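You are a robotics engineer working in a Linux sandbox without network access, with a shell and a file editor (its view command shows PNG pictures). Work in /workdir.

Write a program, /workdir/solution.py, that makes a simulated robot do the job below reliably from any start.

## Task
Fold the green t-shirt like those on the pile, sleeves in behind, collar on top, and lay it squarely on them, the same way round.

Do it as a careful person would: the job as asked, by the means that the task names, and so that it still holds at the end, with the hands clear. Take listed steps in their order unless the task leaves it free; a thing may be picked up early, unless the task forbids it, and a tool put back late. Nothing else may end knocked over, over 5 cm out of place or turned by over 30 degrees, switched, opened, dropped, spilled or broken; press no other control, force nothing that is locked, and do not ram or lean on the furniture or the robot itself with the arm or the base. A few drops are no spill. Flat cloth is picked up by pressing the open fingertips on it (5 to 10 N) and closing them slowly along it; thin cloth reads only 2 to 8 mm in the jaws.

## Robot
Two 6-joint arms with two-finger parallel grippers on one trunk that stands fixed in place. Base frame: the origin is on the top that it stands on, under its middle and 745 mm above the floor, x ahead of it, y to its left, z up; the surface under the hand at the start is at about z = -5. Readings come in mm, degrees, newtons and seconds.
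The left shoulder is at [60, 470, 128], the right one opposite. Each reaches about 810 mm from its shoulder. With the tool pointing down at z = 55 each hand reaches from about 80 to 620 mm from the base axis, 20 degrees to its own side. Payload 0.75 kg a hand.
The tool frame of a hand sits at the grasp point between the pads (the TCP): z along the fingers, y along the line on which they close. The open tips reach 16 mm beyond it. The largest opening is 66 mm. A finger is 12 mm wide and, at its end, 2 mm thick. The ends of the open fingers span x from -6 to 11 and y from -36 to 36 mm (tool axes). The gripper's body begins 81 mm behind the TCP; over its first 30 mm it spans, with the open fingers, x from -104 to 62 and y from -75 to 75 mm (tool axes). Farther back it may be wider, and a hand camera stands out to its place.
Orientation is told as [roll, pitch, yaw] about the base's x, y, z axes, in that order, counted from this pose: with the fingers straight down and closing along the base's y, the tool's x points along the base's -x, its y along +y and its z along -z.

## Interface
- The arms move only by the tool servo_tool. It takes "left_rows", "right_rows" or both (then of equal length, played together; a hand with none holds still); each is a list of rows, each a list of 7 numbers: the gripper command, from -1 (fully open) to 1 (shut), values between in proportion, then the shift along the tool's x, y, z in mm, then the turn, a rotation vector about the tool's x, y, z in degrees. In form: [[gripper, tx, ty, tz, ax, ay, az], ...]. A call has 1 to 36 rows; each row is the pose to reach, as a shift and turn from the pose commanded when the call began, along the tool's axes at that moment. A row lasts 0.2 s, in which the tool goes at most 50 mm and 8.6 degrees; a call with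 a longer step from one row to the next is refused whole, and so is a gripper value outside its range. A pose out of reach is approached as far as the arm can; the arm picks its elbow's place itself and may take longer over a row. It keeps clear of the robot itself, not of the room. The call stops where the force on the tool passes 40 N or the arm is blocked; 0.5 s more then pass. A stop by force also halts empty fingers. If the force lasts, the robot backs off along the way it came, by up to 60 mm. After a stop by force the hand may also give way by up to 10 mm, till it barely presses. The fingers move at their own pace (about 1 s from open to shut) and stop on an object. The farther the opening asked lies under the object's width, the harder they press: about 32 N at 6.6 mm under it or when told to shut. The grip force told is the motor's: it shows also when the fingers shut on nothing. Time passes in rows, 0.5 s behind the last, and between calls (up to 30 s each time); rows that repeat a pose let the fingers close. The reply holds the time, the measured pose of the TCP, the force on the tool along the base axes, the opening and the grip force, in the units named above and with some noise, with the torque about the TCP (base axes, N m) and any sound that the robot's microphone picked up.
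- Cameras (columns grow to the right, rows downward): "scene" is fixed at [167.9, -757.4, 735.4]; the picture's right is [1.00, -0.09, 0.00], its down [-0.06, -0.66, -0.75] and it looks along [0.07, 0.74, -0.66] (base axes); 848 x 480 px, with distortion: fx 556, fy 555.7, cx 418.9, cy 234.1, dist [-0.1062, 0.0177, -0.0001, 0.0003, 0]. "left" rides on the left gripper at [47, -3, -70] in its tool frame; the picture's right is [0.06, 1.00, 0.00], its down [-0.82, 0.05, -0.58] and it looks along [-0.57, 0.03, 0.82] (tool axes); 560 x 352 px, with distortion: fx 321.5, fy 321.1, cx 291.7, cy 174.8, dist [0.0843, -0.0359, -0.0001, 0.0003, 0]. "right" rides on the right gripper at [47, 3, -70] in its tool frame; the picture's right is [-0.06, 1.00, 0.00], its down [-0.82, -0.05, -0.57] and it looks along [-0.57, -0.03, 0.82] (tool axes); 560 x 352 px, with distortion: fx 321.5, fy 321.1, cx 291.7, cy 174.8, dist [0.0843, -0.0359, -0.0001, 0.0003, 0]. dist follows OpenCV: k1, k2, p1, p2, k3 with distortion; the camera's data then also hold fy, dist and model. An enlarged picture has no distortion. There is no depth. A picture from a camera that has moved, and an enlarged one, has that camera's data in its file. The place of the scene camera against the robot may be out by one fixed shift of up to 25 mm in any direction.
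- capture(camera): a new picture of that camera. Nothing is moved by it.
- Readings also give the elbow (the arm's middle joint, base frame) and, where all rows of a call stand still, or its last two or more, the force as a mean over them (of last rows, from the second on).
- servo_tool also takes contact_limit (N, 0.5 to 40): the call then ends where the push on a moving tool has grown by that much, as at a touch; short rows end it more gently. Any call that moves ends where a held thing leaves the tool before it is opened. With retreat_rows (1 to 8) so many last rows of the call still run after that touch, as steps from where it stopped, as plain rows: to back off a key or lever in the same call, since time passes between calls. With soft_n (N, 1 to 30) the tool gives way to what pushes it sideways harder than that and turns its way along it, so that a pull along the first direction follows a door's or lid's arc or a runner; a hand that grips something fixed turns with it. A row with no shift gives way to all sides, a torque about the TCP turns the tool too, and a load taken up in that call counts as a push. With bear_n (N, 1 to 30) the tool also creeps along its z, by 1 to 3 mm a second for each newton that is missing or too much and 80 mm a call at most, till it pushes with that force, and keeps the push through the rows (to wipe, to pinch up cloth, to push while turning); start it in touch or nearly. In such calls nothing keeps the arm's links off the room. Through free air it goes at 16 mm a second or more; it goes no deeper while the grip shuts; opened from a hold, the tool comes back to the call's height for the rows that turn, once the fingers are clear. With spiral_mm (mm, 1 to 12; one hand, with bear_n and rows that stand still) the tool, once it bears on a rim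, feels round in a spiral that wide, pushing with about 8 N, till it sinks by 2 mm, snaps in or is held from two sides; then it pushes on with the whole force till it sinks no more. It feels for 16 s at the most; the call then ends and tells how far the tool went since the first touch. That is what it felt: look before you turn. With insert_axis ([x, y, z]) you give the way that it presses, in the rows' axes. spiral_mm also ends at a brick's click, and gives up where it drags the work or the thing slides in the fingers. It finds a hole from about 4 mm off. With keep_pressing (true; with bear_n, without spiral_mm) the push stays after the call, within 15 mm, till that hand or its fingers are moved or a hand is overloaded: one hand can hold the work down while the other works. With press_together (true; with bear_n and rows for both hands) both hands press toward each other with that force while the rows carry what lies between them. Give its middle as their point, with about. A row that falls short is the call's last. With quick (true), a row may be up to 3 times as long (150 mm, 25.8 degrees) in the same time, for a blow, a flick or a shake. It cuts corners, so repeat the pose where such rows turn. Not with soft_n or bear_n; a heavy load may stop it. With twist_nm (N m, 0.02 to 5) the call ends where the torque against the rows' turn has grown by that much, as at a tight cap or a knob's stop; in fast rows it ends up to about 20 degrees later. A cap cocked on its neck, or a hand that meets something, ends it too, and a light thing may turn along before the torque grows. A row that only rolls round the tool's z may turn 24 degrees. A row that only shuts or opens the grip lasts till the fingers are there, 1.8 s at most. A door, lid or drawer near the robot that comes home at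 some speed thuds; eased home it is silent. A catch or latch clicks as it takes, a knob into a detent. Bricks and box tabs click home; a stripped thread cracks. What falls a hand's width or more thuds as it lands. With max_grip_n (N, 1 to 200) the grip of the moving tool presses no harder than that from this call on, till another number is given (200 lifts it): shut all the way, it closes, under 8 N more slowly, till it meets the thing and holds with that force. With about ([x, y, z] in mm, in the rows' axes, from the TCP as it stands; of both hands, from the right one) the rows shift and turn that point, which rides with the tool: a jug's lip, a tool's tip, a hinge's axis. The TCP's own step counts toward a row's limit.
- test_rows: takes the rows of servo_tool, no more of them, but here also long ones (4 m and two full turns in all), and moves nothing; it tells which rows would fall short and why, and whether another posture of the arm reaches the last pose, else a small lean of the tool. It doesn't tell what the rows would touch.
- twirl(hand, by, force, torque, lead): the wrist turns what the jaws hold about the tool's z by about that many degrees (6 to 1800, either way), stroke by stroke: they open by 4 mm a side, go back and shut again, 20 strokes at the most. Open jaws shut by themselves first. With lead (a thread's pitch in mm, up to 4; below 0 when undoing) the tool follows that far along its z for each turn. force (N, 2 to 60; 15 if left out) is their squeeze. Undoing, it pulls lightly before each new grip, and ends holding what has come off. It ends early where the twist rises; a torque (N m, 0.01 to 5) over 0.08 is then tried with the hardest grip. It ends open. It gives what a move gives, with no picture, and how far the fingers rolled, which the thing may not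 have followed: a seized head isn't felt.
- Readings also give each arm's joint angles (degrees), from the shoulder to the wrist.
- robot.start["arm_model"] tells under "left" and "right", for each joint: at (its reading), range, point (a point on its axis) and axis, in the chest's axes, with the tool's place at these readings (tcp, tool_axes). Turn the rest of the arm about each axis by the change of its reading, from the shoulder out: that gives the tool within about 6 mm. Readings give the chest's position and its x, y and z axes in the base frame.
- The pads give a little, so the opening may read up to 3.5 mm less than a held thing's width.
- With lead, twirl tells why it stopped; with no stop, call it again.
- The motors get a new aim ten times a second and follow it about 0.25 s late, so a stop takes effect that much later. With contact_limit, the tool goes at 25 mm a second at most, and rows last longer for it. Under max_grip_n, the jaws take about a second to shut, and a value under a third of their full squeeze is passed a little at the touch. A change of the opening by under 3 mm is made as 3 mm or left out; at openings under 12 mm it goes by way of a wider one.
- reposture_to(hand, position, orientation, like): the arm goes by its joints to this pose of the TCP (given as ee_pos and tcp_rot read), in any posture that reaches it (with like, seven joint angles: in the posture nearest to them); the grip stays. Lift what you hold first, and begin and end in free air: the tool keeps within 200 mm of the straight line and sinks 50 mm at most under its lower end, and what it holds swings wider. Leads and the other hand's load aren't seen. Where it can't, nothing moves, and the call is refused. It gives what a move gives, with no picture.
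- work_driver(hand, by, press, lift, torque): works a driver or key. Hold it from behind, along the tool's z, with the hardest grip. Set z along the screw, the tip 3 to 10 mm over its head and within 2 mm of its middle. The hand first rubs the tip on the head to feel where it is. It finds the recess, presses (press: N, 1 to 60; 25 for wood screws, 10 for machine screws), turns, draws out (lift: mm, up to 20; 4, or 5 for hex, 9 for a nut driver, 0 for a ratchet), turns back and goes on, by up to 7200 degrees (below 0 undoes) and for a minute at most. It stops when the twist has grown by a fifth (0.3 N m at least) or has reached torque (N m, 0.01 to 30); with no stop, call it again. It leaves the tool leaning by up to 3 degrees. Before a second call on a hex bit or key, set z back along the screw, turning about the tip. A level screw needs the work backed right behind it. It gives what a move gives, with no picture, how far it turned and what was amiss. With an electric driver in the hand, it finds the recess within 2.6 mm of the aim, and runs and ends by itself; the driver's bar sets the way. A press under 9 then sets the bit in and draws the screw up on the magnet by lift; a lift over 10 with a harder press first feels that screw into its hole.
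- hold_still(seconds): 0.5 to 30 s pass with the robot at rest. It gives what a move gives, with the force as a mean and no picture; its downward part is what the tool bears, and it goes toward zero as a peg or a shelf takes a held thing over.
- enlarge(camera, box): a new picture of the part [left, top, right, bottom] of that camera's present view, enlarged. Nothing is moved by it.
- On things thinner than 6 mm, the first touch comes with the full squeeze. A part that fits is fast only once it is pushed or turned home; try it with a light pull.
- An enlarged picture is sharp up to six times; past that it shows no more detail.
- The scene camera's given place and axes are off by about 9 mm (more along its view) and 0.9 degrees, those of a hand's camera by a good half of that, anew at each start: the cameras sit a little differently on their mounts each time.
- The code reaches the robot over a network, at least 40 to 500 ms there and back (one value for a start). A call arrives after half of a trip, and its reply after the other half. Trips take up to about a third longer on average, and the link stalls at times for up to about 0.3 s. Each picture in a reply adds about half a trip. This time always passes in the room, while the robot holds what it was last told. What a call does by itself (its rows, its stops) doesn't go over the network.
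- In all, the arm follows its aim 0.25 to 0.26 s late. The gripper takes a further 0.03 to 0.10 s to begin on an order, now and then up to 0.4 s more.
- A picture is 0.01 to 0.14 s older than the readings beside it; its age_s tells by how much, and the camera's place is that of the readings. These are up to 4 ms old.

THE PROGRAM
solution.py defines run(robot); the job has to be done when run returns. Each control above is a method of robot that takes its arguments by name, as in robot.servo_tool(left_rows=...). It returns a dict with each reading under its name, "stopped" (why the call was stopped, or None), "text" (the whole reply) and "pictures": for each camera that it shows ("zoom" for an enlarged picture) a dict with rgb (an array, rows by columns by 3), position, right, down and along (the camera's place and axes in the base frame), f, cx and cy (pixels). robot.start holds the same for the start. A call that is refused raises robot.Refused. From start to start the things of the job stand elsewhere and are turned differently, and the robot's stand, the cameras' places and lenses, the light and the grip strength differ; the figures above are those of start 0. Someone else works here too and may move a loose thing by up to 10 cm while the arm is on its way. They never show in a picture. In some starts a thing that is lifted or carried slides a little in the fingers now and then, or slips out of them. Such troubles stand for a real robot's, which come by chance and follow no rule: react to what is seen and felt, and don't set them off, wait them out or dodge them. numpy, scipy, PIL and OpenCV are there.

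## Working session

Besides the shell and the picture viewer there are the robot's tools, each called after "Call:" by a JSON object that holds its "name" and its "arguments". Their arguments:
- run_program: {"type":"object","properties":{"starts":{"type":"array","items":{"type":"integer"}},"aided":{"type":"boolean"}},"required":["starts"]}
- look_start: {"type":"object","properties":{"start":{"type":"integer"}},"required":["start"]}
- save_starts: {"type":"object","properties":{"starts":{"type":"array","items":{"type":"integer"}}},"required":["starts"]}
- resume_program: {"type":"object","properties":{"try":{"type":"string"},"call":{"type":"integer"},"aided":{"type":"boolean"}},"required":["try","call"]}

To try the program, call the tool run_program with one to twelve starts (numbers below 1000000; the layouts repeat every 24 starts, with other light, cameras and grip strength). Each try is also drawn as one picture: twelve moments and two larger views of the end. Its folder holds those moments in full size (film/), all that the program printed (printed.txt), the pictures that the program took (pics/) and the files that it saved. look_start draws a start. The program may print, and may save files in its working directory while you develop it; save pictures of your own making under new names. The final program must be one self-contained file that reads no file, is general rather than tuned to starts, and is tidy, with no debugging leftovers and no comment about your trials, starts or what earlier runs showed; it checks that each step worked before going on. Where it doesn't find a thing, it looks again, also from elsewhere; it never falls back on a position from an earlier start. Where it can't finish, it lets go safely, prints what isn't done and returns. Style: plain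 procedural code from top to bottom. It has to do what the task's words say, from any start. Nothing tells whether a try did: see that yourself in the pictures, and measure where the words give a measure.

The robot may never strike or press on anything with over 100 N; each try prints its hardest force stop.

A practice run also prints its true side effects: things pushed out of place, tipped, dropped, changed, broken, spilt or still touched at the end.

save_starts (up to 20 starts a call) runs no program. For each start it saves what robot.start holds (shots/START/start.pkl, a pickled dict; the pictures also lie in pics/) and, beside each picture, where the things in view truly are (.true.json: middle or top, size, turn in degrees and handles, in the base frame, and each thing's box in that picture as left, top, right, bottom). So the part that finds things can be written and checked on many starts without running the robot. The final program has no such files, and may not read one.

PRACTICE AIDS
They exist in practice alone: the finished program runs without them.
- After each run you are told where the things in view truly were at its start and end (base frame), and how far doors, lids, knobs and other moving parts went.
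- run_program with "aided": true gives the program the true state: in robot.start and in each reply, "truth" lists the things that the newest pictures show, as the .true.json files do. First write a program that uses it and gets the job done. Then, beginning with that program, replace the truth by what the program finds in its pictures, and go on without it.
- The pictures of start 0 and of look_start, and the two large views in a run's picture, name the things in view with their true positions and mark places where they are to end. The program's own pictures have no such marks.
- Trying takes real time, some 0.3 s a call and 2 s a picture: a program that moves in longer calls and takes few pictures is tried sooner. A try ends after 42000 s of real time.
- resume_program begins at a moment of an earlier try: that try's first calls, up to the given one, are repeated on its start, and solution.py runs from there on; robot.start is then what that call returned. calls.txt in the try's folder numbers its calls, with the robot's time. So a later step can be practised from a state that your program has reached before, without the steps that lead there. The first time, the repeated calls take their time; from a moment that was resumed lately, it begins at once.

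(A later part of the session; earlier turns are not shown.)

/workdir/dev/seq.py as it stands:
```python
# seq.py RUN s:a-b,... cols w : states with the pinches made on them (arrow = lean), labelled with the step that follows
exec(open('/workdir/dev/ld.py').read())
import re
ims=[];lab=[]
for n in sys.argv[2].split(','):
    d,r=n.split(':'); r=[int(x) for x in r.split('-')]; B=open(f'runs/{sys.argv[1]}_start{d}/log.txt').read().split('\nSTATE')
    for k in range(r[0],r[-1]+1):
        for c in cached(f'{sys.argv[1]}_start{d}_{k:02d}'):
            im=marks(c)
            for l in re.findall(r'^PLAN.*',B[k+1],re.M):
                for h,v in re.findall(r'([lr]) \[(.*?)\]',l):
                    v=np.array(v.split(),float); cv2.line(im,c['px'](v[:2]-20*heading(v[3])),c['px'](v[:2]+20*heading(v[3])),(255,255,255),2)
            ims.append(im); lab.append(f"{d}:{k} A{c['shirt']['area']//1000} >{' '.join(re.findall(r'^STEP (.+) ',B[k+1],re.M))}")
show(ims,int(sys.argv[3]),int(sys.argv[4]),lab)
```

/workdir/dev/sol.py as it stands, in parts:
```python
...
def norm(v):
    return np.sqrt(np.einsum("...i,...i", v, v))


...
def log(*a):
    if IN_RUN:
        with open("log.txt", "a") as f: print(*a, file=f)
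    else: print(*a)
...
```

View /workdir/v/m.png

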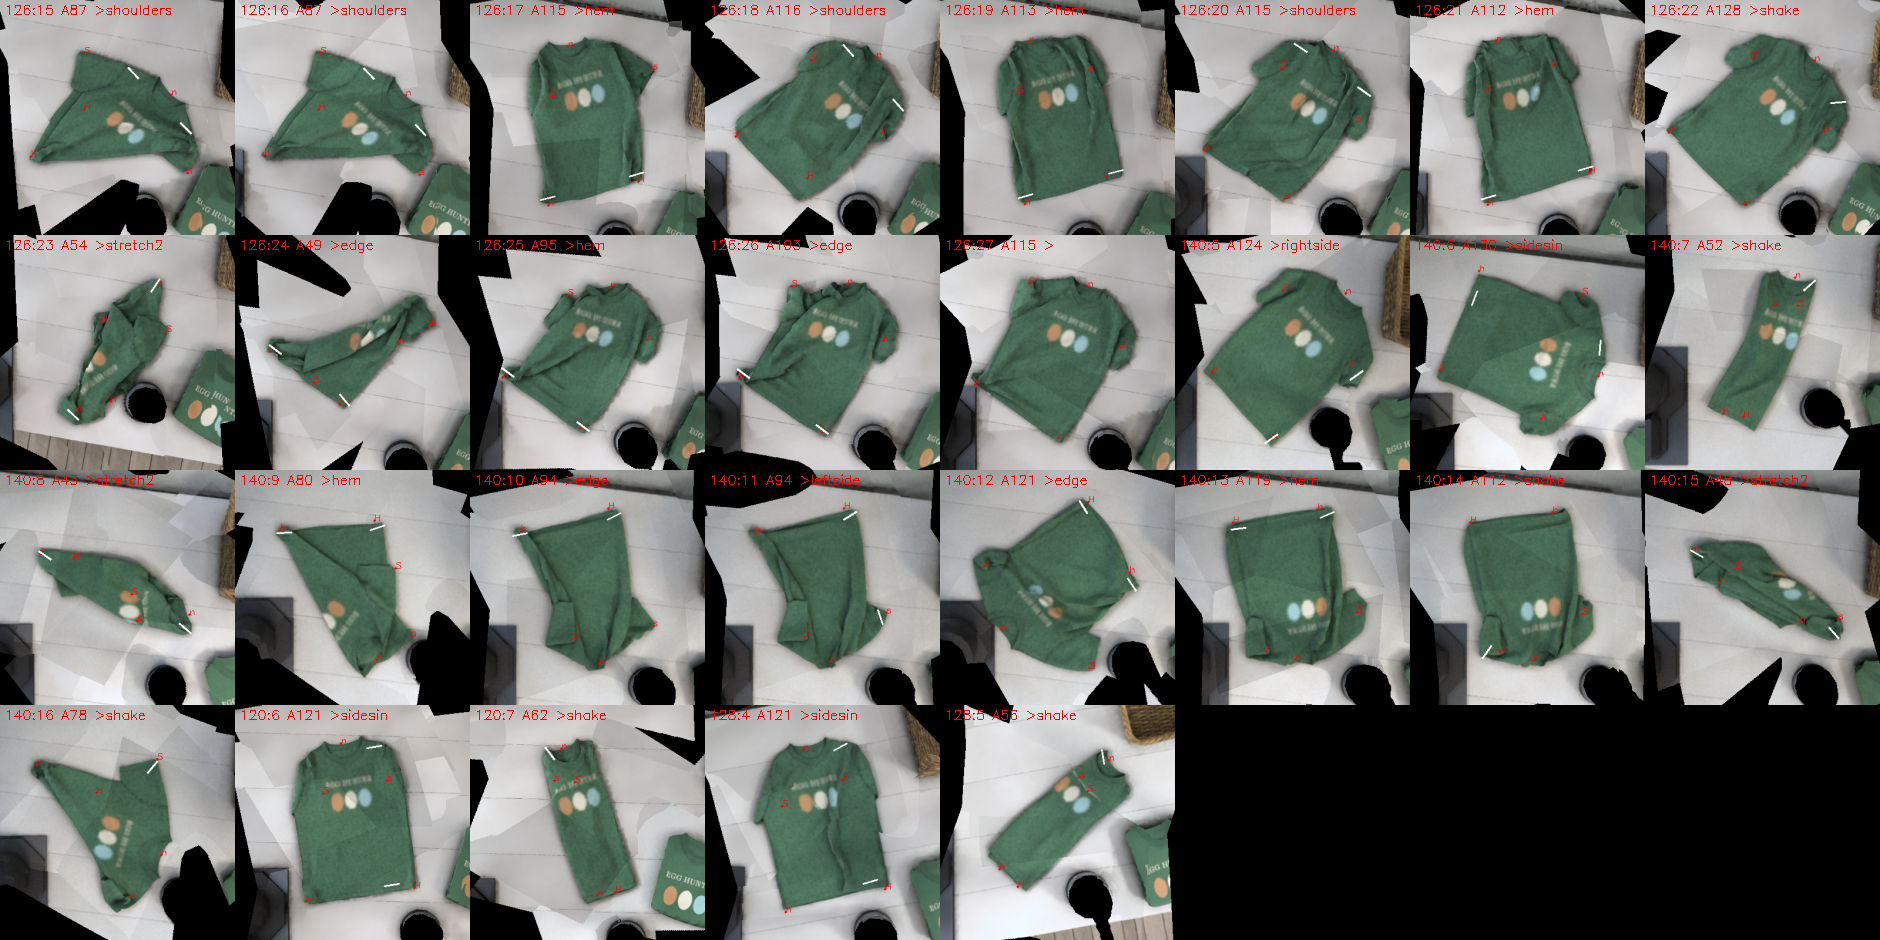

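```bash
cd /workdir && export OMP_NUM_THREADS=1; cat > dev/trans.py <<'E'
import glob,re,sys,collections,numpy as np
T=collections.defaultdict(list); S=[]
for d in sorted(sum((glob.glob(f'/workdir/runs/{r}_start*') for r in sys.argv[1].split(',')),[])):
    B=open(d+'/log.txt').read().split('\nSTATE'); prev=''; n=0
    fl=lambda b:float((re.findall(r'^FLAT (\S+)',b,re.M) or [-1])[0])
    for k,b in enumerate(B[:-1]):
        m=[x for x in re.findall(r'^STEP (\S+)',b,re.M) if x[0]!='<']
        if not m or 'RESULT True' not in b: continue
        m=m[-1].replace('left','').replace('right',''); sc=(re.findall(r'score (-?\d+)',b) or ['0'])[0]
        if m in('hem','edge','shoulders','side'): T[m,'first' if prev in('stretch2','again') else 'after '+prev.replace('edge','hem')].append(f"{100*fl(b):.0f}>{100*fl(B[k+1]):.0f}"+('*' if int(sc)<-50 else ''))
        if m=='sidesin':
            nx=[(re.findall(r'^STEP (\S+)',x,re.M) or ['-'])[0] for x in B[k+1:k+3]]; w=re.findall(r'^MEASURE.*\[(.*)\]',B[k+1],re.M); w=np.array(w[0].split(),float) if w else [0,0]
            S.append((prev,round(100*fl(b)),int(w[0]),int(w[-2]),(nx[0]=='inhalf')+(nx[0]=='inhalf' and nx[-1] in('onto','aside')),d[14:17]))
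        prev=m
for k in sorted(T): print(*k,':',*T[k])
for r in sys.argv[1].split(','):
    for p in sorted({s[0] for s in S}): print(r,p,*[f"{s[1]}:{s[2]},{s[3]}{'.-+'[s[4]]}" for s in sorted(S) if s[0]==p and s[5]==r])
E
python3 dev/trans.py 044,045
```

```text
edge after hem : 65>75 0>0 86>90*
edge after shoulders : 0>92 86>90*
edge after side : 0>76 0>84
edge first : 0>93 0>87 0>94 0>89 0>77 0>80 0>92* 0>26 0>50 0>0 0>0 0>91 0>83*
hem after collar : 0>80
hem after hem : 76>73 50>65 84>84 83>86* 90>90
hem after shoulders : 91>91 90>95 87>97 85>88 85>93 84>97 91>96 90>96 89>90 88>96 86>93* 86>87 90>89 89>95 91>95 83>81 85>80 82>-100 87>95 85>93 83>88 90>95 83>86
hem after side : 85>94*
hem first : 0>0 0>97 0>0 0>91 0>87 0>0 0>0
shoulders after aside : 2>83
shoulders after hem : 87>91 89>94 0>85 80>94 92>92* 0>86 26>90 81>85 80>82 91>92 87>92 91>90 0>83 86>96 90>90*
shoulders after inhalf : 2>85 2>84 2>90 2>0 2>71 2>85 2>78 2>0
shoulders after side : 0>86 65>85 2>94*
shoulders first : 19>90 8>87 31>91 0>90* 0>87* 19>94* 2>93* 22>90 5>89 2>88 12>94 32>87* 2>56* 60>95* 29>93* 28>90 34>94 28>95 88>86* 0>0* 12>93 25>95 21>93 21>94 18>89 4>91 8>83 0>87 13>85 12>95* 25>97 27>93 51>90* 31>86 5>88* 0>0
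side after hem : 77>75 80>85 97>84 73>84 90>94 0>0
side after shoulders : 56>98* 95>51* 90>97 71>96 85>98 78>89 86>0 0>94
side after side : 86>91 84>96 61>65
side first : 22>93* 0>0* 0>0 54>86 0>61 0>0 12>71 0>0* 0>0* 0>2* 0>0* 0>0 34>93
044 edge 92:176,159+ 93:160,158+ 94:166,134.
044 hem 87:160,172+ 88:170,163- 89:184,181- 90:179,174+ 91:0,0. 93:161,151- 93:186,168- 94:162,144. 95:165,157- 96:180,167. 96:190,174. 96:190,177- 97:175,161+ 97:180,166-
044 shoulders 90:184,164+ 92:188,161- 93:171,184. 94:161,183- 94:178,159+ 94:180,170+ 94:186,165+ 94:187,167- 95:180,154-
044 side 89:177,176+ 91:0,0. 96:0,0. 96:167,159. 97:193,172- 98:174,149.
045 edge
045 hem 88:165,156- 93:167,167+ 95:156,159- 95:161,166+ 95:173,173+ 95:174,161+
045 shoulders 88:166,171+ 90:173,161+ 90:193,183+ 92:0,0. 92:155,173+ 93:152,139. 93:166,167- 93:176,164- 94:171,170+ 94:186,183+ 95:177,175- 95:180,170+ 96:180,169+ 97:173,178+
045 side 93:156,160- 94:0,0. 94:156,168+
```

```bash
cd /workdir && export OMP_NUM_THREADS=1; cat > /tmp/a.py <<'E'
import glob,re,sys,numpy as np
for r in ('037','041','044','045'):
  out=[]
  for d in sorted(glob.glob(f'/workdir/runs/{r}_start*')):
    B=open(d+'/log.txt').read().split('\nSTATE'); prev=''
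    for k,b in enumerate(B[:-1]):
        m=[x for x in re.findall(r'^STEP (\S+)',b,re.M) if x[0]!='<']
        if not m or 'RESULT True' not in b: continue
        if prev in('sidesin','inhalf','aside') and m[-1] in('shoulders','collar','hem','edge'):
            pl=re.findall(r'^PLAN.*',b,re.M)[0]; V=[(np.array(a.split(),float)[:2],np.array(e.split(),float)[:2]) for a,e in re.findall(r'\[(.*?)\] -> \[(.*?)\]',pl)]
            F=[np.hypot(*eval(f)[:2]) for f in re.findall(r' play .* F (\[.*?\]) w \d\.',b)]
            nx=[(re.findall(r'^STEP (\S+)',x,re.M) or ['-'])[0] for x in B[k+1:k+5]]
            print(r,d.split('start')[1],k,prev,m[-1],round(np.linalg.norm(V[0][0]-V[1][0])),round(np.linalg.norm(V[0][1]-V[1][1])),'F',round(max(F+[0])),*nx); out.append(f"{d.split('start')[1]}:{k-1}-{k}")
        prev=m[-1]
  open(f'/tmp/L{r}','w').write(','.join(out))
E
python3 /tmp/a.py; python3 dev/seq.py 044 $(cat /tmp/L044) 8 235
```

```text
037 43 8 inhalf shoulders 160 204 F 11 edge sidesin inhalf shake
044 103 8 inhalf shoulders 190 204 F 11 hem sidesin inhalf shoulders
044 103 12 inhalf shoulders 186 204 F 8 hem sidesin inhalf collar
044 103 17 inhalf shoulders 176 204 F 10 sidesin inhalf onto -
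044 105 7 sidesin collar 119 124 F 8 hem shoulders sidesin inhalf
044 111 9 inhalf shoulders 159 204 F 11 edge sidesin inhalf onto
044 116 8 inhalf shoulders 162 204 F 9 rightside sidesin shake stretch2
044 116 18 inhalf collar 123 124 F 10 shake stretch2 shoulders sidesin
044 119 7 inhalf shoulders 179 204 F 11 rightside sidesin shake stretch2
044 98 27 inhalf shoulders 188 204 F 12 leftside sidesin inhalf onto
045 120 22 inhalf shoulders 179 204 F 10 rightside sidesin inhalf onto
045 131 13 aside shoulders 186 204 F 11 hem sidesin inhalf shake
```

View /workdir/v/m.png

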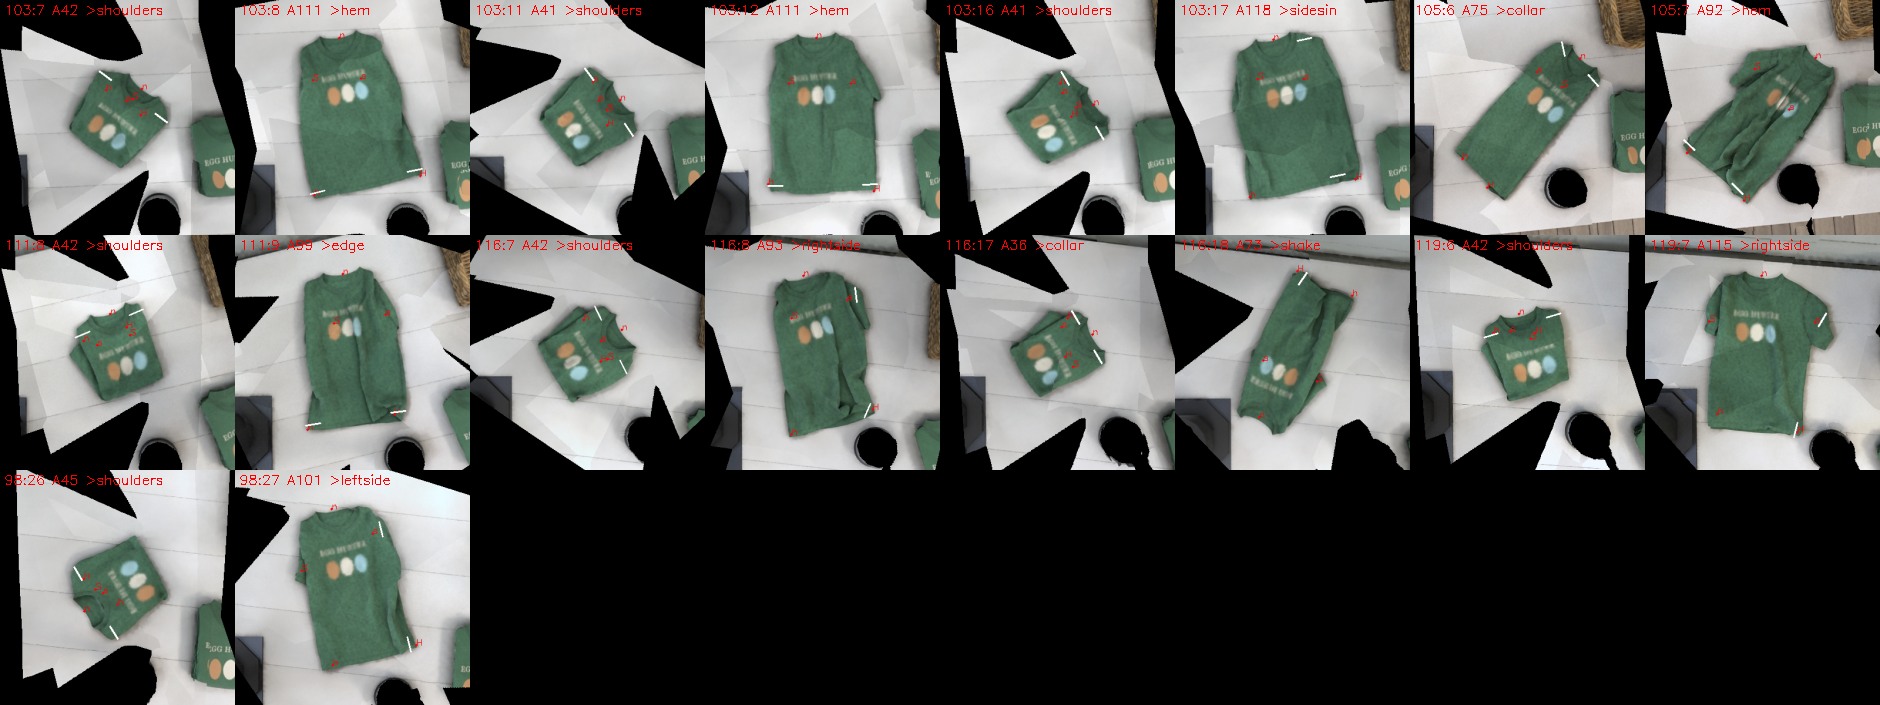

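```bash
cd /workdir && export OMP_NUM_THREADS=1; python3 dev/seq.py 045 132:2,132:4,132:6-9,132:12,132:14,132:16,132:18,132:20,132:22-23,123:2,123:4-5,123:7,123:9,123:11,123:13-16,138:2,138:4-6,138:8-10,138:14,138:16 8 235; for s in 132 123; do awk -v s=$s '/^STATE/{k++} /^(OPTION|FIT|STEP)/{printf "%s%s ", (k!=l?"\n"s":"k-1" ":""), $0; l=k}' runs/045_start$s/log.txt | grep -E 'FIT|OPTION' | tr -s ' ' | sed -E 's/([0-9]\.[0-9])[0-9]+/\1/g; s/OPTION//g' | cut -c1-200; done
```

```text
132:6 FIT [-165.4 -93.5 -1. 142.6 -109.7] 6.0  shoulders 1 [ 0. 79.3 -123.2 70. ]  right side 1 None STEP shoulders True 
132:12 FIT [ 11.3 93.7 268. 219.5 -126.6] 3.6  shoulders -1 None  left side -1 None  shoulders 1 None  left side 1 None STEP shake True 
132:14 FIT [-217.5 115.2 324.6 176.8 -296. ] 4.9  hem 1 None  left side 1 None  right side 1 None  hem -1 None  left side -1 None  right side -1 None STEP shake True 
132:18 FIT [171.8 26.2 197.1 303.7 76.3] 9.2  right side 1 None  right side -1 None STEP shake True 
132:20 FIT [ -92.8 -163.2 18.5 142.5 -88.6] 7.0  right side -1 None  right side 1 None STEP shake True 
132:22 FIT [ 281.3 -164.4 161.3 -0.6 269.8] 6.2  hem 1 None  left side 1 None  right side 1 [ 0.5 -3.2 -127.8 40. ] STEP rightside True 
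132:23 FIT [ 283.6 43.5 220.7 218.5 -146.2] 14.0 
123:2 FIT [ 431.8 -241.9 147.1 223.8 -84.7] 11.3 STEP shake True 
123:4 FIT [ 272.3 -184.8 151.2 362. 276.9] 2.8  hem 1 None  left side 1 None  right side 1 [ 0.5 4.6 -71.8 55. ] STEP rightside True 
123:5 FIT [ 201.3 -364. 102.4 358.2 273.6] 6.2  hem -1 None  left side -1 None  right side -1 None  hem 1 None  left side 1 None  right side 1 [ 0.5 -0.8 -43. 40. ] STEP shake True 
123:9  left side 1 None STEP shake True 
123:11 FIT [ 24.8 -147.9 9.2 2.6 294.2] 9.5  right side 1 None  right side 1 None STEP shake True 
123:13 FIT [ -60. 88.3 296.7 223.8 -125.2] 3.7  shoulders -1 [ 1. 24.3 -113.7 85. ]  left side -1 [ 0.5 10.2 -75.8 70. ] STEP leftside True 
123:14 FIT [ 150.9 154.9 281.5 138.6 -113.7] 12.7  shoulders 1 [ 0. 76.9 -56.3 55. ] STEP shoulders True 
```

View /workdir/v/m.png

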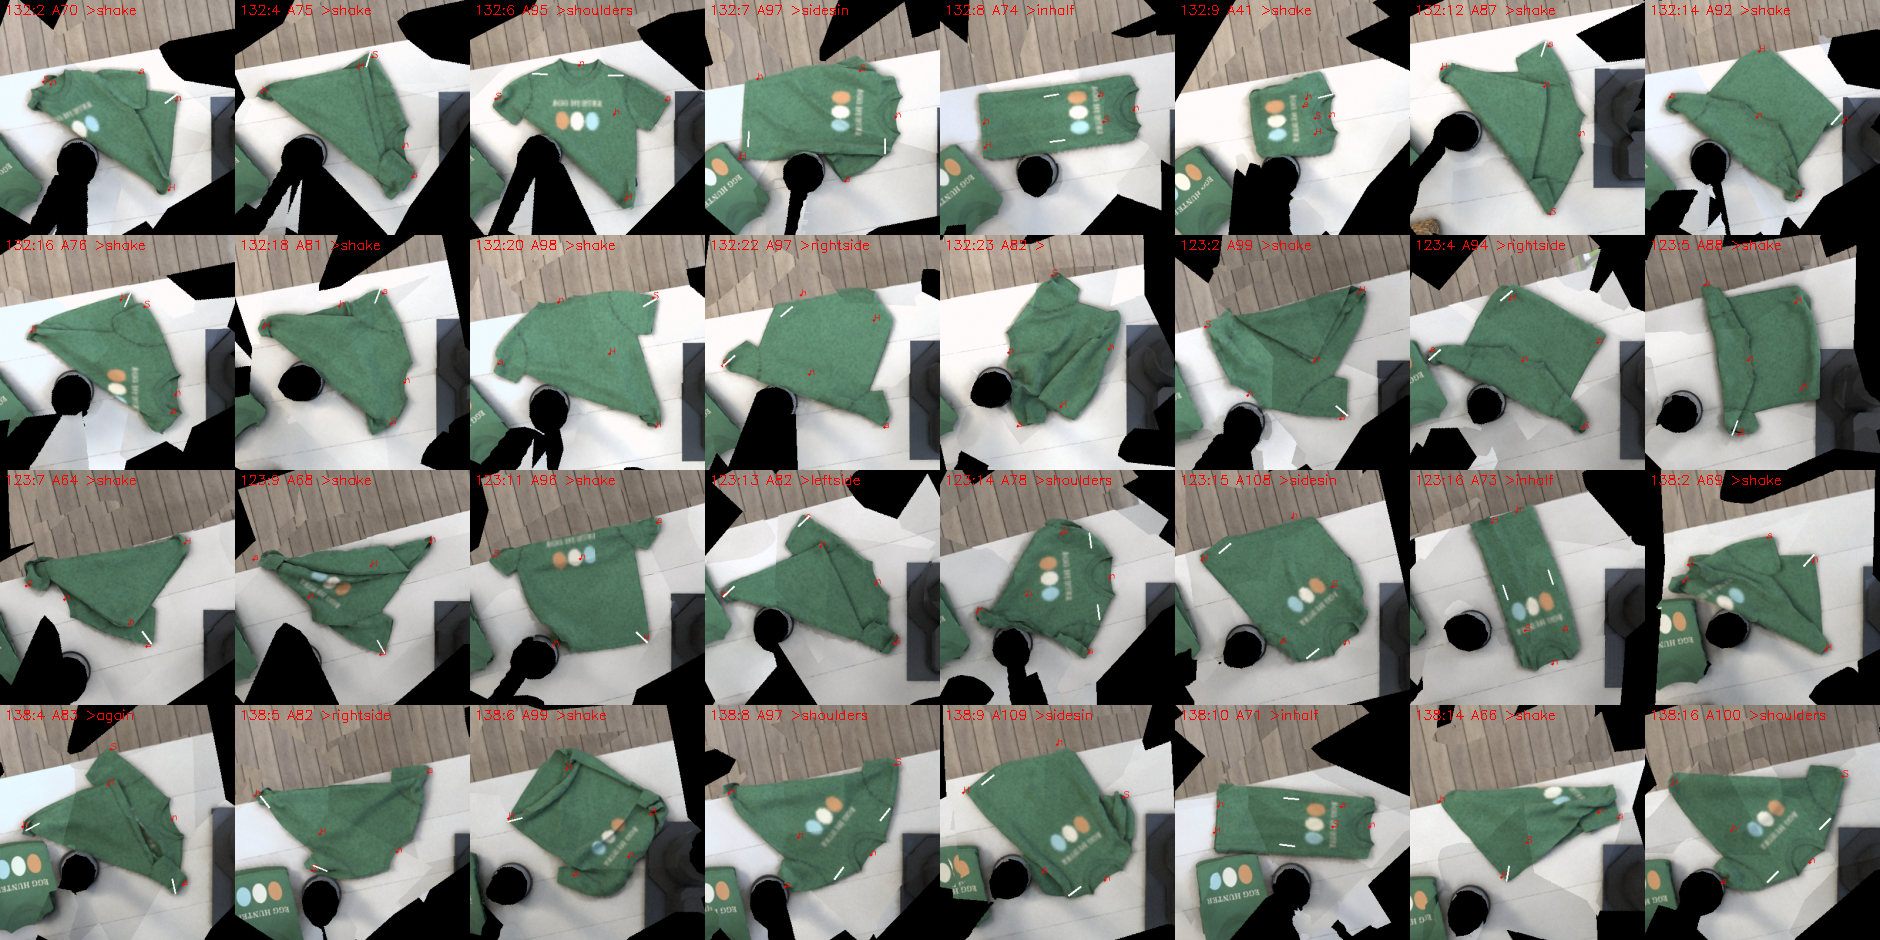

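```bash
cd /workdir; wc -l src/*.py; cat src/a_head.py src/j_main.py; cat dev/e13.py; cat dev/build.sh
```

```text
   85 src/a_head.py
  102 src/b_arm.py
  113 src/c_move.py
  198 src/d_cam.py
  167 src/e_survey.py
  232 src/f_carry.py
  309 src/g_shirt.py
  272 src/h_spread.py
  206 src/i_fold.py
   68 src/j_main.py
 1752 total
"""Spread out the crumpled green t-shirt, fold it like those on the pile and lay it on them.

Lengths are in mm and angles in degrees. Places are in the base frame.
"""
import itertools

import cv2
import numpy as np
from scipy import ndimage
from scipy.optimize import least_squares
from scipy.spatial import cKDTree
from scipy.spatial.transform import Rotation

HANDS = ("left", "right")
SIDE = {"left": 1.0, "right": -1.0}
OTHER = {"left": "right", "right": "left"}
DICE = np.random.default_rng(1)


class Trouble(Exception):
    """A step could not be done."""


# ---------------------------------------------------------------- geometry
# These functions, and those of the arm model, also take whole arrays of angles, points or postures.

def heading(angle):
    radians = np.radians(angle).T
    return np.array([np.cos(radians), np.sin(radians)]).T


def bearing(v):
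    return np.degrees(np.arctan2(v[..., 1], v[..., 0]))


def wrap(angle):
    return (angle + 180) % 360 - 180


def rot_z(angle):
    c, s = heading(angle).T
    return np.array([[c, s, 0 * c], [-s, c, 0 * c], [0 * c, 0 * c, 1 + 0 * c]]).T


def rot_y(angle):
    return np.roll(rot_z(angle), (-1, -1), axis=(-1, -2))


def rot_by(vector):
    return Rotation.from_rotvec(np.reshape(vector, (-1, 3)), degrees=True).as_matrix().reshape(*np.shape(vector), 3)


def inverse(matrix):
    return matrix.swapaxes(-1, -2)


def turn_of(matrix):
    return Rotation.from_matrix(matrix).as_rotvec(degrees=True)


def norm(v):
    return np.sqrt(np.einsum("...i,...i", v, v))


def unit(v):
    return v / np.maximum(norm(v), 1e-9)[..., None]


def placed(points, origin, angle):
    """Points of a flat shape that is turned by an angle and put at a place."""
    points = np.asarray(points, float)
    return origin + points[..., :1] * heading(angle) + points[..., 1:] * heading(angle + 90)


def seen_from(points, origin, angle):
    """The reverse of placed."""
    return placed(np.subtract(points, origin), 0, -angle)


def joined(*parts):
    """Arrays side by side along their last axis, each repeated as needed along the others."""
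    shape = np.broadcast_shapes(*(np.shape(part)[:-1] for part in parts))
    return np.concatenate([np.broadcast_to(part, shape + np.shape(part)[-1:]) for part in parts], axis=-1)


# ---------------------------------------------------------------- the job

MOST_STEPS = 120
ALL_ROUND = [(1.3, 1.4), (0, 1.5), (-1.3, 1.4), (-1.6, 0), (-0.4, 0), (-1.3, -1.4), (0, -1.5), (1.3, -1.4), (0.4, 0)]


def ways_on(shirt, last, names):
    """Named plans for the shirt as it lies, those first that bring it farthest. A plan may be missing."""
    folded = measure(shirt)
    if folded and folded["bottom"] < -235:
        yield "in half", fold_in_half(folded)
    elif folded and -100 < folded["bottom"] < -35:
        yield "onto the pile", lift_onto_pile(folded, 10 * names[-2:].count("onto the pile"))
        yield "aside", draw_aside(folded)
    attainable = np.interp(last.get("score", 0), (-60, 0), (0.83, 0.915))
    flat, wanted = flatness(shirt), attainable if "stretch" in names[-3:] else min(attainable, 0.87)
    log("FLAT", flat, wanted)  #DBG
    if flat > wanted:
        yield "sides in", fold_sides(shirt)
    if "trail" in last:
        yield from ways_to_stretch(shirt, last["trail"], 410 - 40 * names[-2:].count("trail"))
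    if not folded:
        yield from ways_to_flatten(shirt)
    if 0.8 < flat <= wanted:
        yield "sides in", fold_sides(shirt)


def next_step(shirt, last, names):
    """The name and plan of the next step. What has just been done, or tried again and again, gives way to something else."""
    stuck = not {"shake", "trail", "sides in"} & set(names[-9:]) and len(names) > 8
    for name, plan in () if stuck else ways_on(shirt, last, names):
        worn_out = name == last.get("name") != "trail" or names[-3:] == [name] * 3
        if plan and not worn_out:
            return name, plan
    return "shake", next(filter(None, ways_to_shake_out(shirt, last)), None)


def fold_and_pile():
    """Look at the shirt, do the step that suits it and look again, till it lies neatly on the pile."""
    near, last, names = survey(), {}, []
    for step in range(MOST_STEPS):
        bare, shirt = pile_is_bare(), see_shirt(near)
        name, plan = next_step(shirt, last, names) if shirt else ("shake", not bare and off_the_pile())
        names.append(name if plan else "look")
        if names[-4:] == ["look"] * 4:
            raise Trouble("the shirt is not to be found within reach on the table")
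        if plan and hook(name, plan): raise Trouble("cut off")  #DBG
        if not (plan and carry_out(plan)):
            continue
        near, last = plan["middle"], dict(plan, name=name)
        if name == "onto the pile":
            misfit = misfit_on_pile(see_pile(ALL_ROUND))
            if misfit <= 0.9 + 0.25 * step / MOST_STEPS:
                return
            if step > MOST_STEPS - 10:
                break
    raise Trouble("the shirt has not come to lie neatly folded on the pile")


def run(robot):
    wake_up(robot)
    try:
        fold_and_pile()
        print("The shirt is folded and lies on the pile.")
    except (Trouble, robot.Refused) as trouble:
        log("Trouble", trouble)  #DBG
        print(f"Not done: {trouble}.")
    let_go(HANDS)
T0=time.time(); LIMIT=185
def hook(name,plan):
    t=(time.time()-T0)/60; DBG["plan"]=plan
    if t>LIMIT+20 or t>LIMIT and name not in ("sides in","in half","onto the pile","aside") or t>LIMIT-30 and DBG.get("name")=="onto the pile" and name=="shake": return True
    DBG["name"]=name; log("STEP",name.replace(" the pile","").replace(" ","")+(str(len(plan["grasps"])) if name=="stretch" else ""),True); log("twist",plan["twist"],"score",plan.get("score"),"hold",plan.get("hold"),"min",round(t))
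_misfit=misfit_on_pile
def misfit_on_pile(pictures):
    m=_misfit(pictures); log("STEP",f"<{m:.2f}>",True)
    return m if time.time()-T0>(LIMIT-30)*60 else 9
run=guarded(run)
#!/bin/bash
# usage: build.sh [experiment file] ; with 'final' strips debugging
cd /workdir
if [ "$1" = final ]; then cat src/*.py | grep -v '#DBG' > solution.py
else cat src/a_*.py dev/dbg.py $(ls src/*.py | grep -v src/a_) $1 > solution.py; fi
cat src/a_*.py dev/dbg.py $(ls src/*.py | grep -v src/a_) > dev/sol.py
python3 -m py_compile solution.py; date
```

```bash
cd /workdir; cat src/i_fold.py
```

```text
# ---------------------------------------------------------------- folding
# The ways of the hands (ahead, height) in the two folds.

SIDES_WAYS = np.array([[(-25, 326), (-132, 213), (-175, 157), (-91, 95), (-30, 40), (0, 16)],
                       [(-48, 326), (-151, 211), (-181, 158), (-94, 96), (-31, 41), (0, 16)]])
HALF_WAY = [(0, 40), (-170, 168), (-160, 168), (-80, 168), (-5, 110), (65, 28), (110, 20)]
HALF_PACES = (30, 55, 20, 45, 55, 55, 40)


def extent(shirt, origin, angle, y=0.0, band=8.0):
    """From where to where the shirt reaches along a line that runs at y beside an axis."""
    local = seen_from(GRID[shirt["mask"]], origin, angle)
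    along = local[np.abs(local[:, 1] - y) <= band, 0]
    return np.array([along.min(), along.max()]) if len(along) else np.zeros(2)


def sides_at(shirt, origin, angle, x):
    """From where to where the shirt reaches across an axis."""
    return extent(shirt, origin, angle + 90, -x)


def collar_offset(shirt, origin, angle):
    """How far the collar lies beside an axis. Not a number if its two points do not stand out as they should."""
    outline = seen_from(shirt["outline"], origin, angle)
    right, left = (outline[np.argmax(outline[:, 0] - (outline[:, 1] - y) ** 2 / 250)] for y in (-COLLAR[1], COLLAR[1]))
    log("COLLAR", right, left)  #DBG
    return (right + left)[1] / 2 if np.abs(left - right - (0, 99)).max() < 17 else np.nan


def box(rear, front, half_width):
    return np.array([(front, half_width), (rear, half_width), (rear, -half_width), (front, -half_width)])


def ideal(origin, angle, bottom, width=200):
    """The measures of a shirt whose sides are folded in just as they should be."""
    return {"origin": origin, "angle": angle, "bottom": bottom, "top": COLLAR[0] - EGGS[0], "sides": lambda x: np.array([-0.5, 0.5]) * width}


def moved_by(plan, origin, angle):
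    """Where a plan for two hands takes a place and a bearing on the cloth."""
    poses = np.mean(list(plan["poses"].values()), axis=0)
    turn = poses[-1, 3] - poses[0, 3]
    return placed(origin - poses[0, :2], poses[-1, :2], turn), angle + turn


def fold_sides(shirt):
    """A plan to fold both sides behind a shirt that lies flat and face up.

    The hands lift it by the line of one fold, so that this side falls behind. They lay down the other sleeve and
    side, then go back over them with the front.
    """
    origin, angle = shirt["eggs"]
    hem = sides_at(shirt, origin, angle, -200)
    free = at(shirt["room"], placed(joined([-200], hem[:, None]), origin, angle)) > 8
    hem = np.where(free, hem, (-150, 150))
    middles = hem.mean() * (1 if np.ptp(hem) > 295 else 0.4), collar_offset(shirt, origin, angle)

    def later(put):
        return sum(ease_for_both(put((-15, y)), put((-145, y)), [90]) for y in (-60, 60)) / 4

    def flaw(plan):
        strip = moved_by(plan, origin, angle)
        half = plan["twist"] < 45 and fold_in_half(ideal(*strip, -EGGS[0], 175))
        onto = half and lift_onto_pile(ideal(*moved_by(half, *strip), COLLAR[0] - EGGS[0] - TOP_LENGTH))
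        return sum(max(step["twist"] - 25, 0) + step["off"] / 4 if step else 75 for step in (plan, half, onto)) if half else np.inf

    plans = []
    for side in (1, -1):
        ys = middles + side * SIDE_FOLD[:, 1]
        bottom, top = (extent(shirt, origin, angle, y, 4)[end] for end, y in enumerate(ys))
        log("CHORD", side, bottom, top, hem)  #DBG
        if bottom < -240 and 122 < top < 170 and (side * hem).max() > 125:
            grasps = [grasp_at(placed(point, origin, angle), angle + 90) for point in zip((bottom + 16, top - 16), ys)]
            plans.append(hang_by_two(grasps, top - bottom - 27, box(-175, 20, 220), SIDES_WAYS, later, [side], 35, flaw))
    return best_of(plans)


def measure(shirt):
    """The middle line of a shirt whose sides are folded in, with its ends and its width. None if it is not neat."""
    if not shirt["eggs"] or shirt["area"] > 95000:
        return None
    origin, angle = shirt["eggs"]
    bottom, top = extent(shirt, origin, angle, 0, 70)
    places = np.linspace(max(bottom + 25, -190), 115, 12)
    edges = np.array([sides_at(shirt, origin, angle, x) for x in places])
    room = at(shirt["room"], placed(joined(places[:, None, None], edges[..., None]), origin, angle))
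    shown = (room.min(axis=1) > 8) | (places > -100)
    slope, offset = np.polyfit(places[shown], edges[shown].mean(axis=1), 1)
    widths = np.ptp(edges[shown], axis=1)
    log("MEASURE", round(bottom), round(top), "offset", np.array([offset, offset + 150 * slope]), widths.round())  #DBG
    origin, angle = placed((0, offset), origin, angle), angle + np.degrees(slope)
    centred = abs(offset) < 19 and abs(collar_offset(shirt, origin, angle)) < 19
    if top > 150 and centred and np.abs(widths - (170 if bottom < -150 else 185)).max() < 27:
        return {"origin": origin, "angle": angle, "bottom": bottom, "top": top, "sides": lambda x: sides_at(shirt, origin, angle, x)}
    return None


def fold_in_half(strip):
    """A plan to lift the strip by the line of its last fold, draw the hem under it and lay it back on top."""
    origin, angle, x = strip["origin"], strip["angle"], strip["top"] - TOP_LENGTH
    ys = strip["sides"](x) + (24, -24)
    grasps = [grasp_at(placed((x, y), origin, angle), angle, 15, 44, 2, placed((0, -30 * np.sign(y)), 0, angle), choices=8)
              for y in ys]
    stops = [stops_on(HALF_WAY, grasp["place"], angle + 180) for grasp in grasps]
    plans = [plan_carry(dict(zip(hands, grasps)), dict(zip(hands, stops)), HALF_PACES) for hands in (HANDS, HANDS[::-1])]
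    plan = min(filter(None, plans), key=lambda plan: plan["twist"] + plan["off"] / 2 - 30 * arms_apart(plan["carry"], 25), default=None)
    return plan and dict(plan, middle=placed((x + 100 - HALF_WAY[-1][0], 0), origin, angle))


# ---------------------------------------------------------------- onto the pile

# Each way has a cost; how far from the collar or, below zero, from the fold the hands take the shirt's sides; by how much
# they keep away from the mast; how far short of its place they let the hanging end down; and how high they let go.
WAYS_ONTO_PILE = [(0, 82, (0, 0), 0, 0), (10, 82, (0, 8), 12, 0), (15, 94, (0, 8), 6, 0),
                  (25, -76, (0, 0), 0, 0), (35, -94, (0, 8), 6, 0), (45, 94, (12, 12), 6, 20)]
LAYING = np.array([(-1, 1.1), (-0.99, 0.87), (-0.51, 0.58), (-0.14, 0.22), (0, 0)])  # (ahead, height) in shares of what hangs
FAR_HAND_RISE = np.outer((5, 5, 4, 2, 0), (0, 1))  # the hand that reaches across holds its side lower than it seems


def move_packet(packet, hold, middle, short, drop=0):
    """A plan to take the folded shirt by its sides and to lay it on the pile, the hanging end first."""
    origin, angle, way = packet["origin"], packet["angle"], world["pile"][1]
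    x = packet["top" if hold > 0 else "bottom"] - hold
    edges, hanging = packet["sides"](x), packet["top"] - packet["bottom"] - abs(hold)
    grasps = [scoop_at(placed((x, y), origin, angle), angle + inward, min(45, np.ptp(edges) / 2 - 40))
              for y, inward in zip(edges, (90, -90))]
    places = np.array([grasp["place"] for grasp in grasps])
    ends = placed(seen_from(places, origin, angle) - ((packet["bottom"] + packet["top"]) / 2 - 2, 0), middle, way)
    hands = HANDS[::-1] if np.diff(places[:, 1] + 2 * ends[:, 1]) > 0 else HANDS
    laying = np.maximum(LAYING * (hanging - short, hanging), (-np.inf, drop)) + (0, PILE_HEIGHT + 18)
    turn, pull, (back, top), shares = wrap(way - angle), 180 * (hold < 0), laying[0], np.array([0.25, 0.5, 0.75, 1])
    straight = np.linspace(places.mean(axis=0), ends.mean(axis=0) + (back + 15) * heading(way + pull), 5)[1:]
    for detour in (0, 70, 140):
        swung = placed((places - places.mean(axis=0))[:, None], straight + np.outer(4 * shares * (1 - shares), (detour, 0)), shares * turn)
        stops = {hand: stops_on([(0, 45), (-25, 135), (-35, top)], places[i], angle + pull)
                 + [(*point, top, share * turn) for point, share in zip(swung[i], shares)]
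                 + stops_on(laying + FAR_HAND_RISE * (SIDE[hand] * middle[1] < 0), ends[i], way + pull, turn)
                 for i, hand in enumerate(hands)}
        plan = passes_mast(stops, 100) and plan_carry(dict(zip(hands, grasps)), stops, (30, 45, 45, 60, 60, 60, 60, 40, 20, 35, 35, 35), 8)
        if plan:
            return dict(plan, middle=middle, hold=hold)
    return None


def lift_onto_pile(packet, more=0):
    """The best plan to lay the folded shirt on the pile, held so much more from its end than usual."""
    middle, way = world["pile"]
    outward = np.sign([heading(way)[0], middle @ heading(way + 90)])
    more += 0.7 * (packet["top"] - packet["bottom"] - TOP_LENGTH)
    best, bar = None, np.inf
    for cost, hold, shift, short, drop in WAYS_ONTO_PILE:
        plan = cost + 20 < bar and move_packet(packet, hold + np.sign(hold) * more, placed(outward * shift, middle, way), short, drop)
        cost += plan["twist"] + plan["off"] / 3 if plan else np.inf
        if cost < bar:
            best, bar = plan, cost
    return best


def draw_aside(packet):
    """A plan to draw the folded shirt by its fold, along an arc, to where the hands get it onto the pile."""
    origin, angle, bottom, pivot = packet["origin"], packet["angle"], packet["bottom"], packet["top"] - 62
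    grasp = grasp_at(placed((bottom + 10, 0), origin, angle), angle, 15, 56, 2)
    rim, room = rim_of(box(bottom, packet["top"], 92), 45), depth_in(free_top())
    least_room = min(at(room, placed(rim, origin, angle)).min(), 5) - 5
    arcs = itertools.product(range(-120, 121, 15), (0, 30, 60, 110, 200))
    for turn, run in sorted(arcs, key=lambda arc: 2 * abs(arc[0]) + arc[1])[1:]:
        turns = np.linspace(0, turn, 9)
        pivots = placed((pivot, 0), origin, angle) - np.cumsum(run / 9 * heading(angle + turns), axis=0)
        origins = placed((-pivot, 0), pivots, angle + turns)
        if at(room, placed(rim[:, None], origins, angle + turns)).min() < least_room:
            continue
        stops = joined(placed((bottom + 26, 0), origins, angle + turns), [20], turns[:, None]).tolist()
        plans = filter(None, (plan_carry({hand: grasp}, {hand: stops}, [45] * 9) for hand in HANDS))
        plan = min(plans, key=lambda plan: plan["twist"] + plan["off"], default=None)
        if plan and lift_onto_pile(ideal(origins[-1], angle + turn, bottom)):
            return dict(plan, middle=placed((50, 0), origins[-1], angle + turn))
    return None


def misfit_on_pile(pictures):
    """The worst of the shirt's faults on the pile, as a share of what is allowed."""
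    save_state("shirt", shirt=dict(pictures=pictures, middle=world["pile"][0])); log_fit()  #DBG
    local = np.mgrid[-170:170:CELL, -150:150:CELL].transpose(1, 2, 0)
    shirt = len(pictures) > 2 and shirt_in(pictures, pile_cells(100), PILE_HEIGHT + 32)[0]
    if not (shirt and shirt["eggs"]):
        return np.inf
    heights = relief(pictures, placed(local, *world["pile"]))
    cloth, thick = (ndimage.binary_fill_holes(largest_part(without_specks(heights > level, 5))) for level in (0, PILE_HEIGHT + 9))
    beyond = (np.abs(local) - PILE_SIZE / 2).max(axis=-1)
    rear, right = local[thick].min(axis=0, initial=0) + PILE_SIZE / 2
    left = PILE_SIZE[1] / 2 - local[thick, 1].max(initial=0)
    faults = {"sticks out": (beyond - 6 * (heights < 33))[cloth].max(initial=0) / 13,
              "falls short": max(rear, left, right, left + right) / 20,
              "not square": (~thick)[(beyond < -20) & (local[..., 0] < 50)].mean() / 0.05,
              "lumpy": (heights[cloth] > PILE_HEIGHT + 58).sum() / 300,
              "askew": abs(wrap(shirt["eggs"][1] - world["pile"][1])) / 10,
              "off the middle": np.abs(seen_from(placed([(0, 0), (140, 0)], *shirt["eggs"]), *world["pile"])[:, 1]).max() / 19}
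    log("CHECK", {name: round(float(fault), 2) for name, fault in faults.items()}, np.array([rear, left, right]))  #DBG
    return max(faults.values())


def off_the_pile():
    """A plan to lift the shirt off the pile again."""
    return hang_by_one(grasp_at(placed(DICE.uniform((20, -40), (70, 40)), *world["pile"]), world["pile"][1] + 180, 90, height=8))
```

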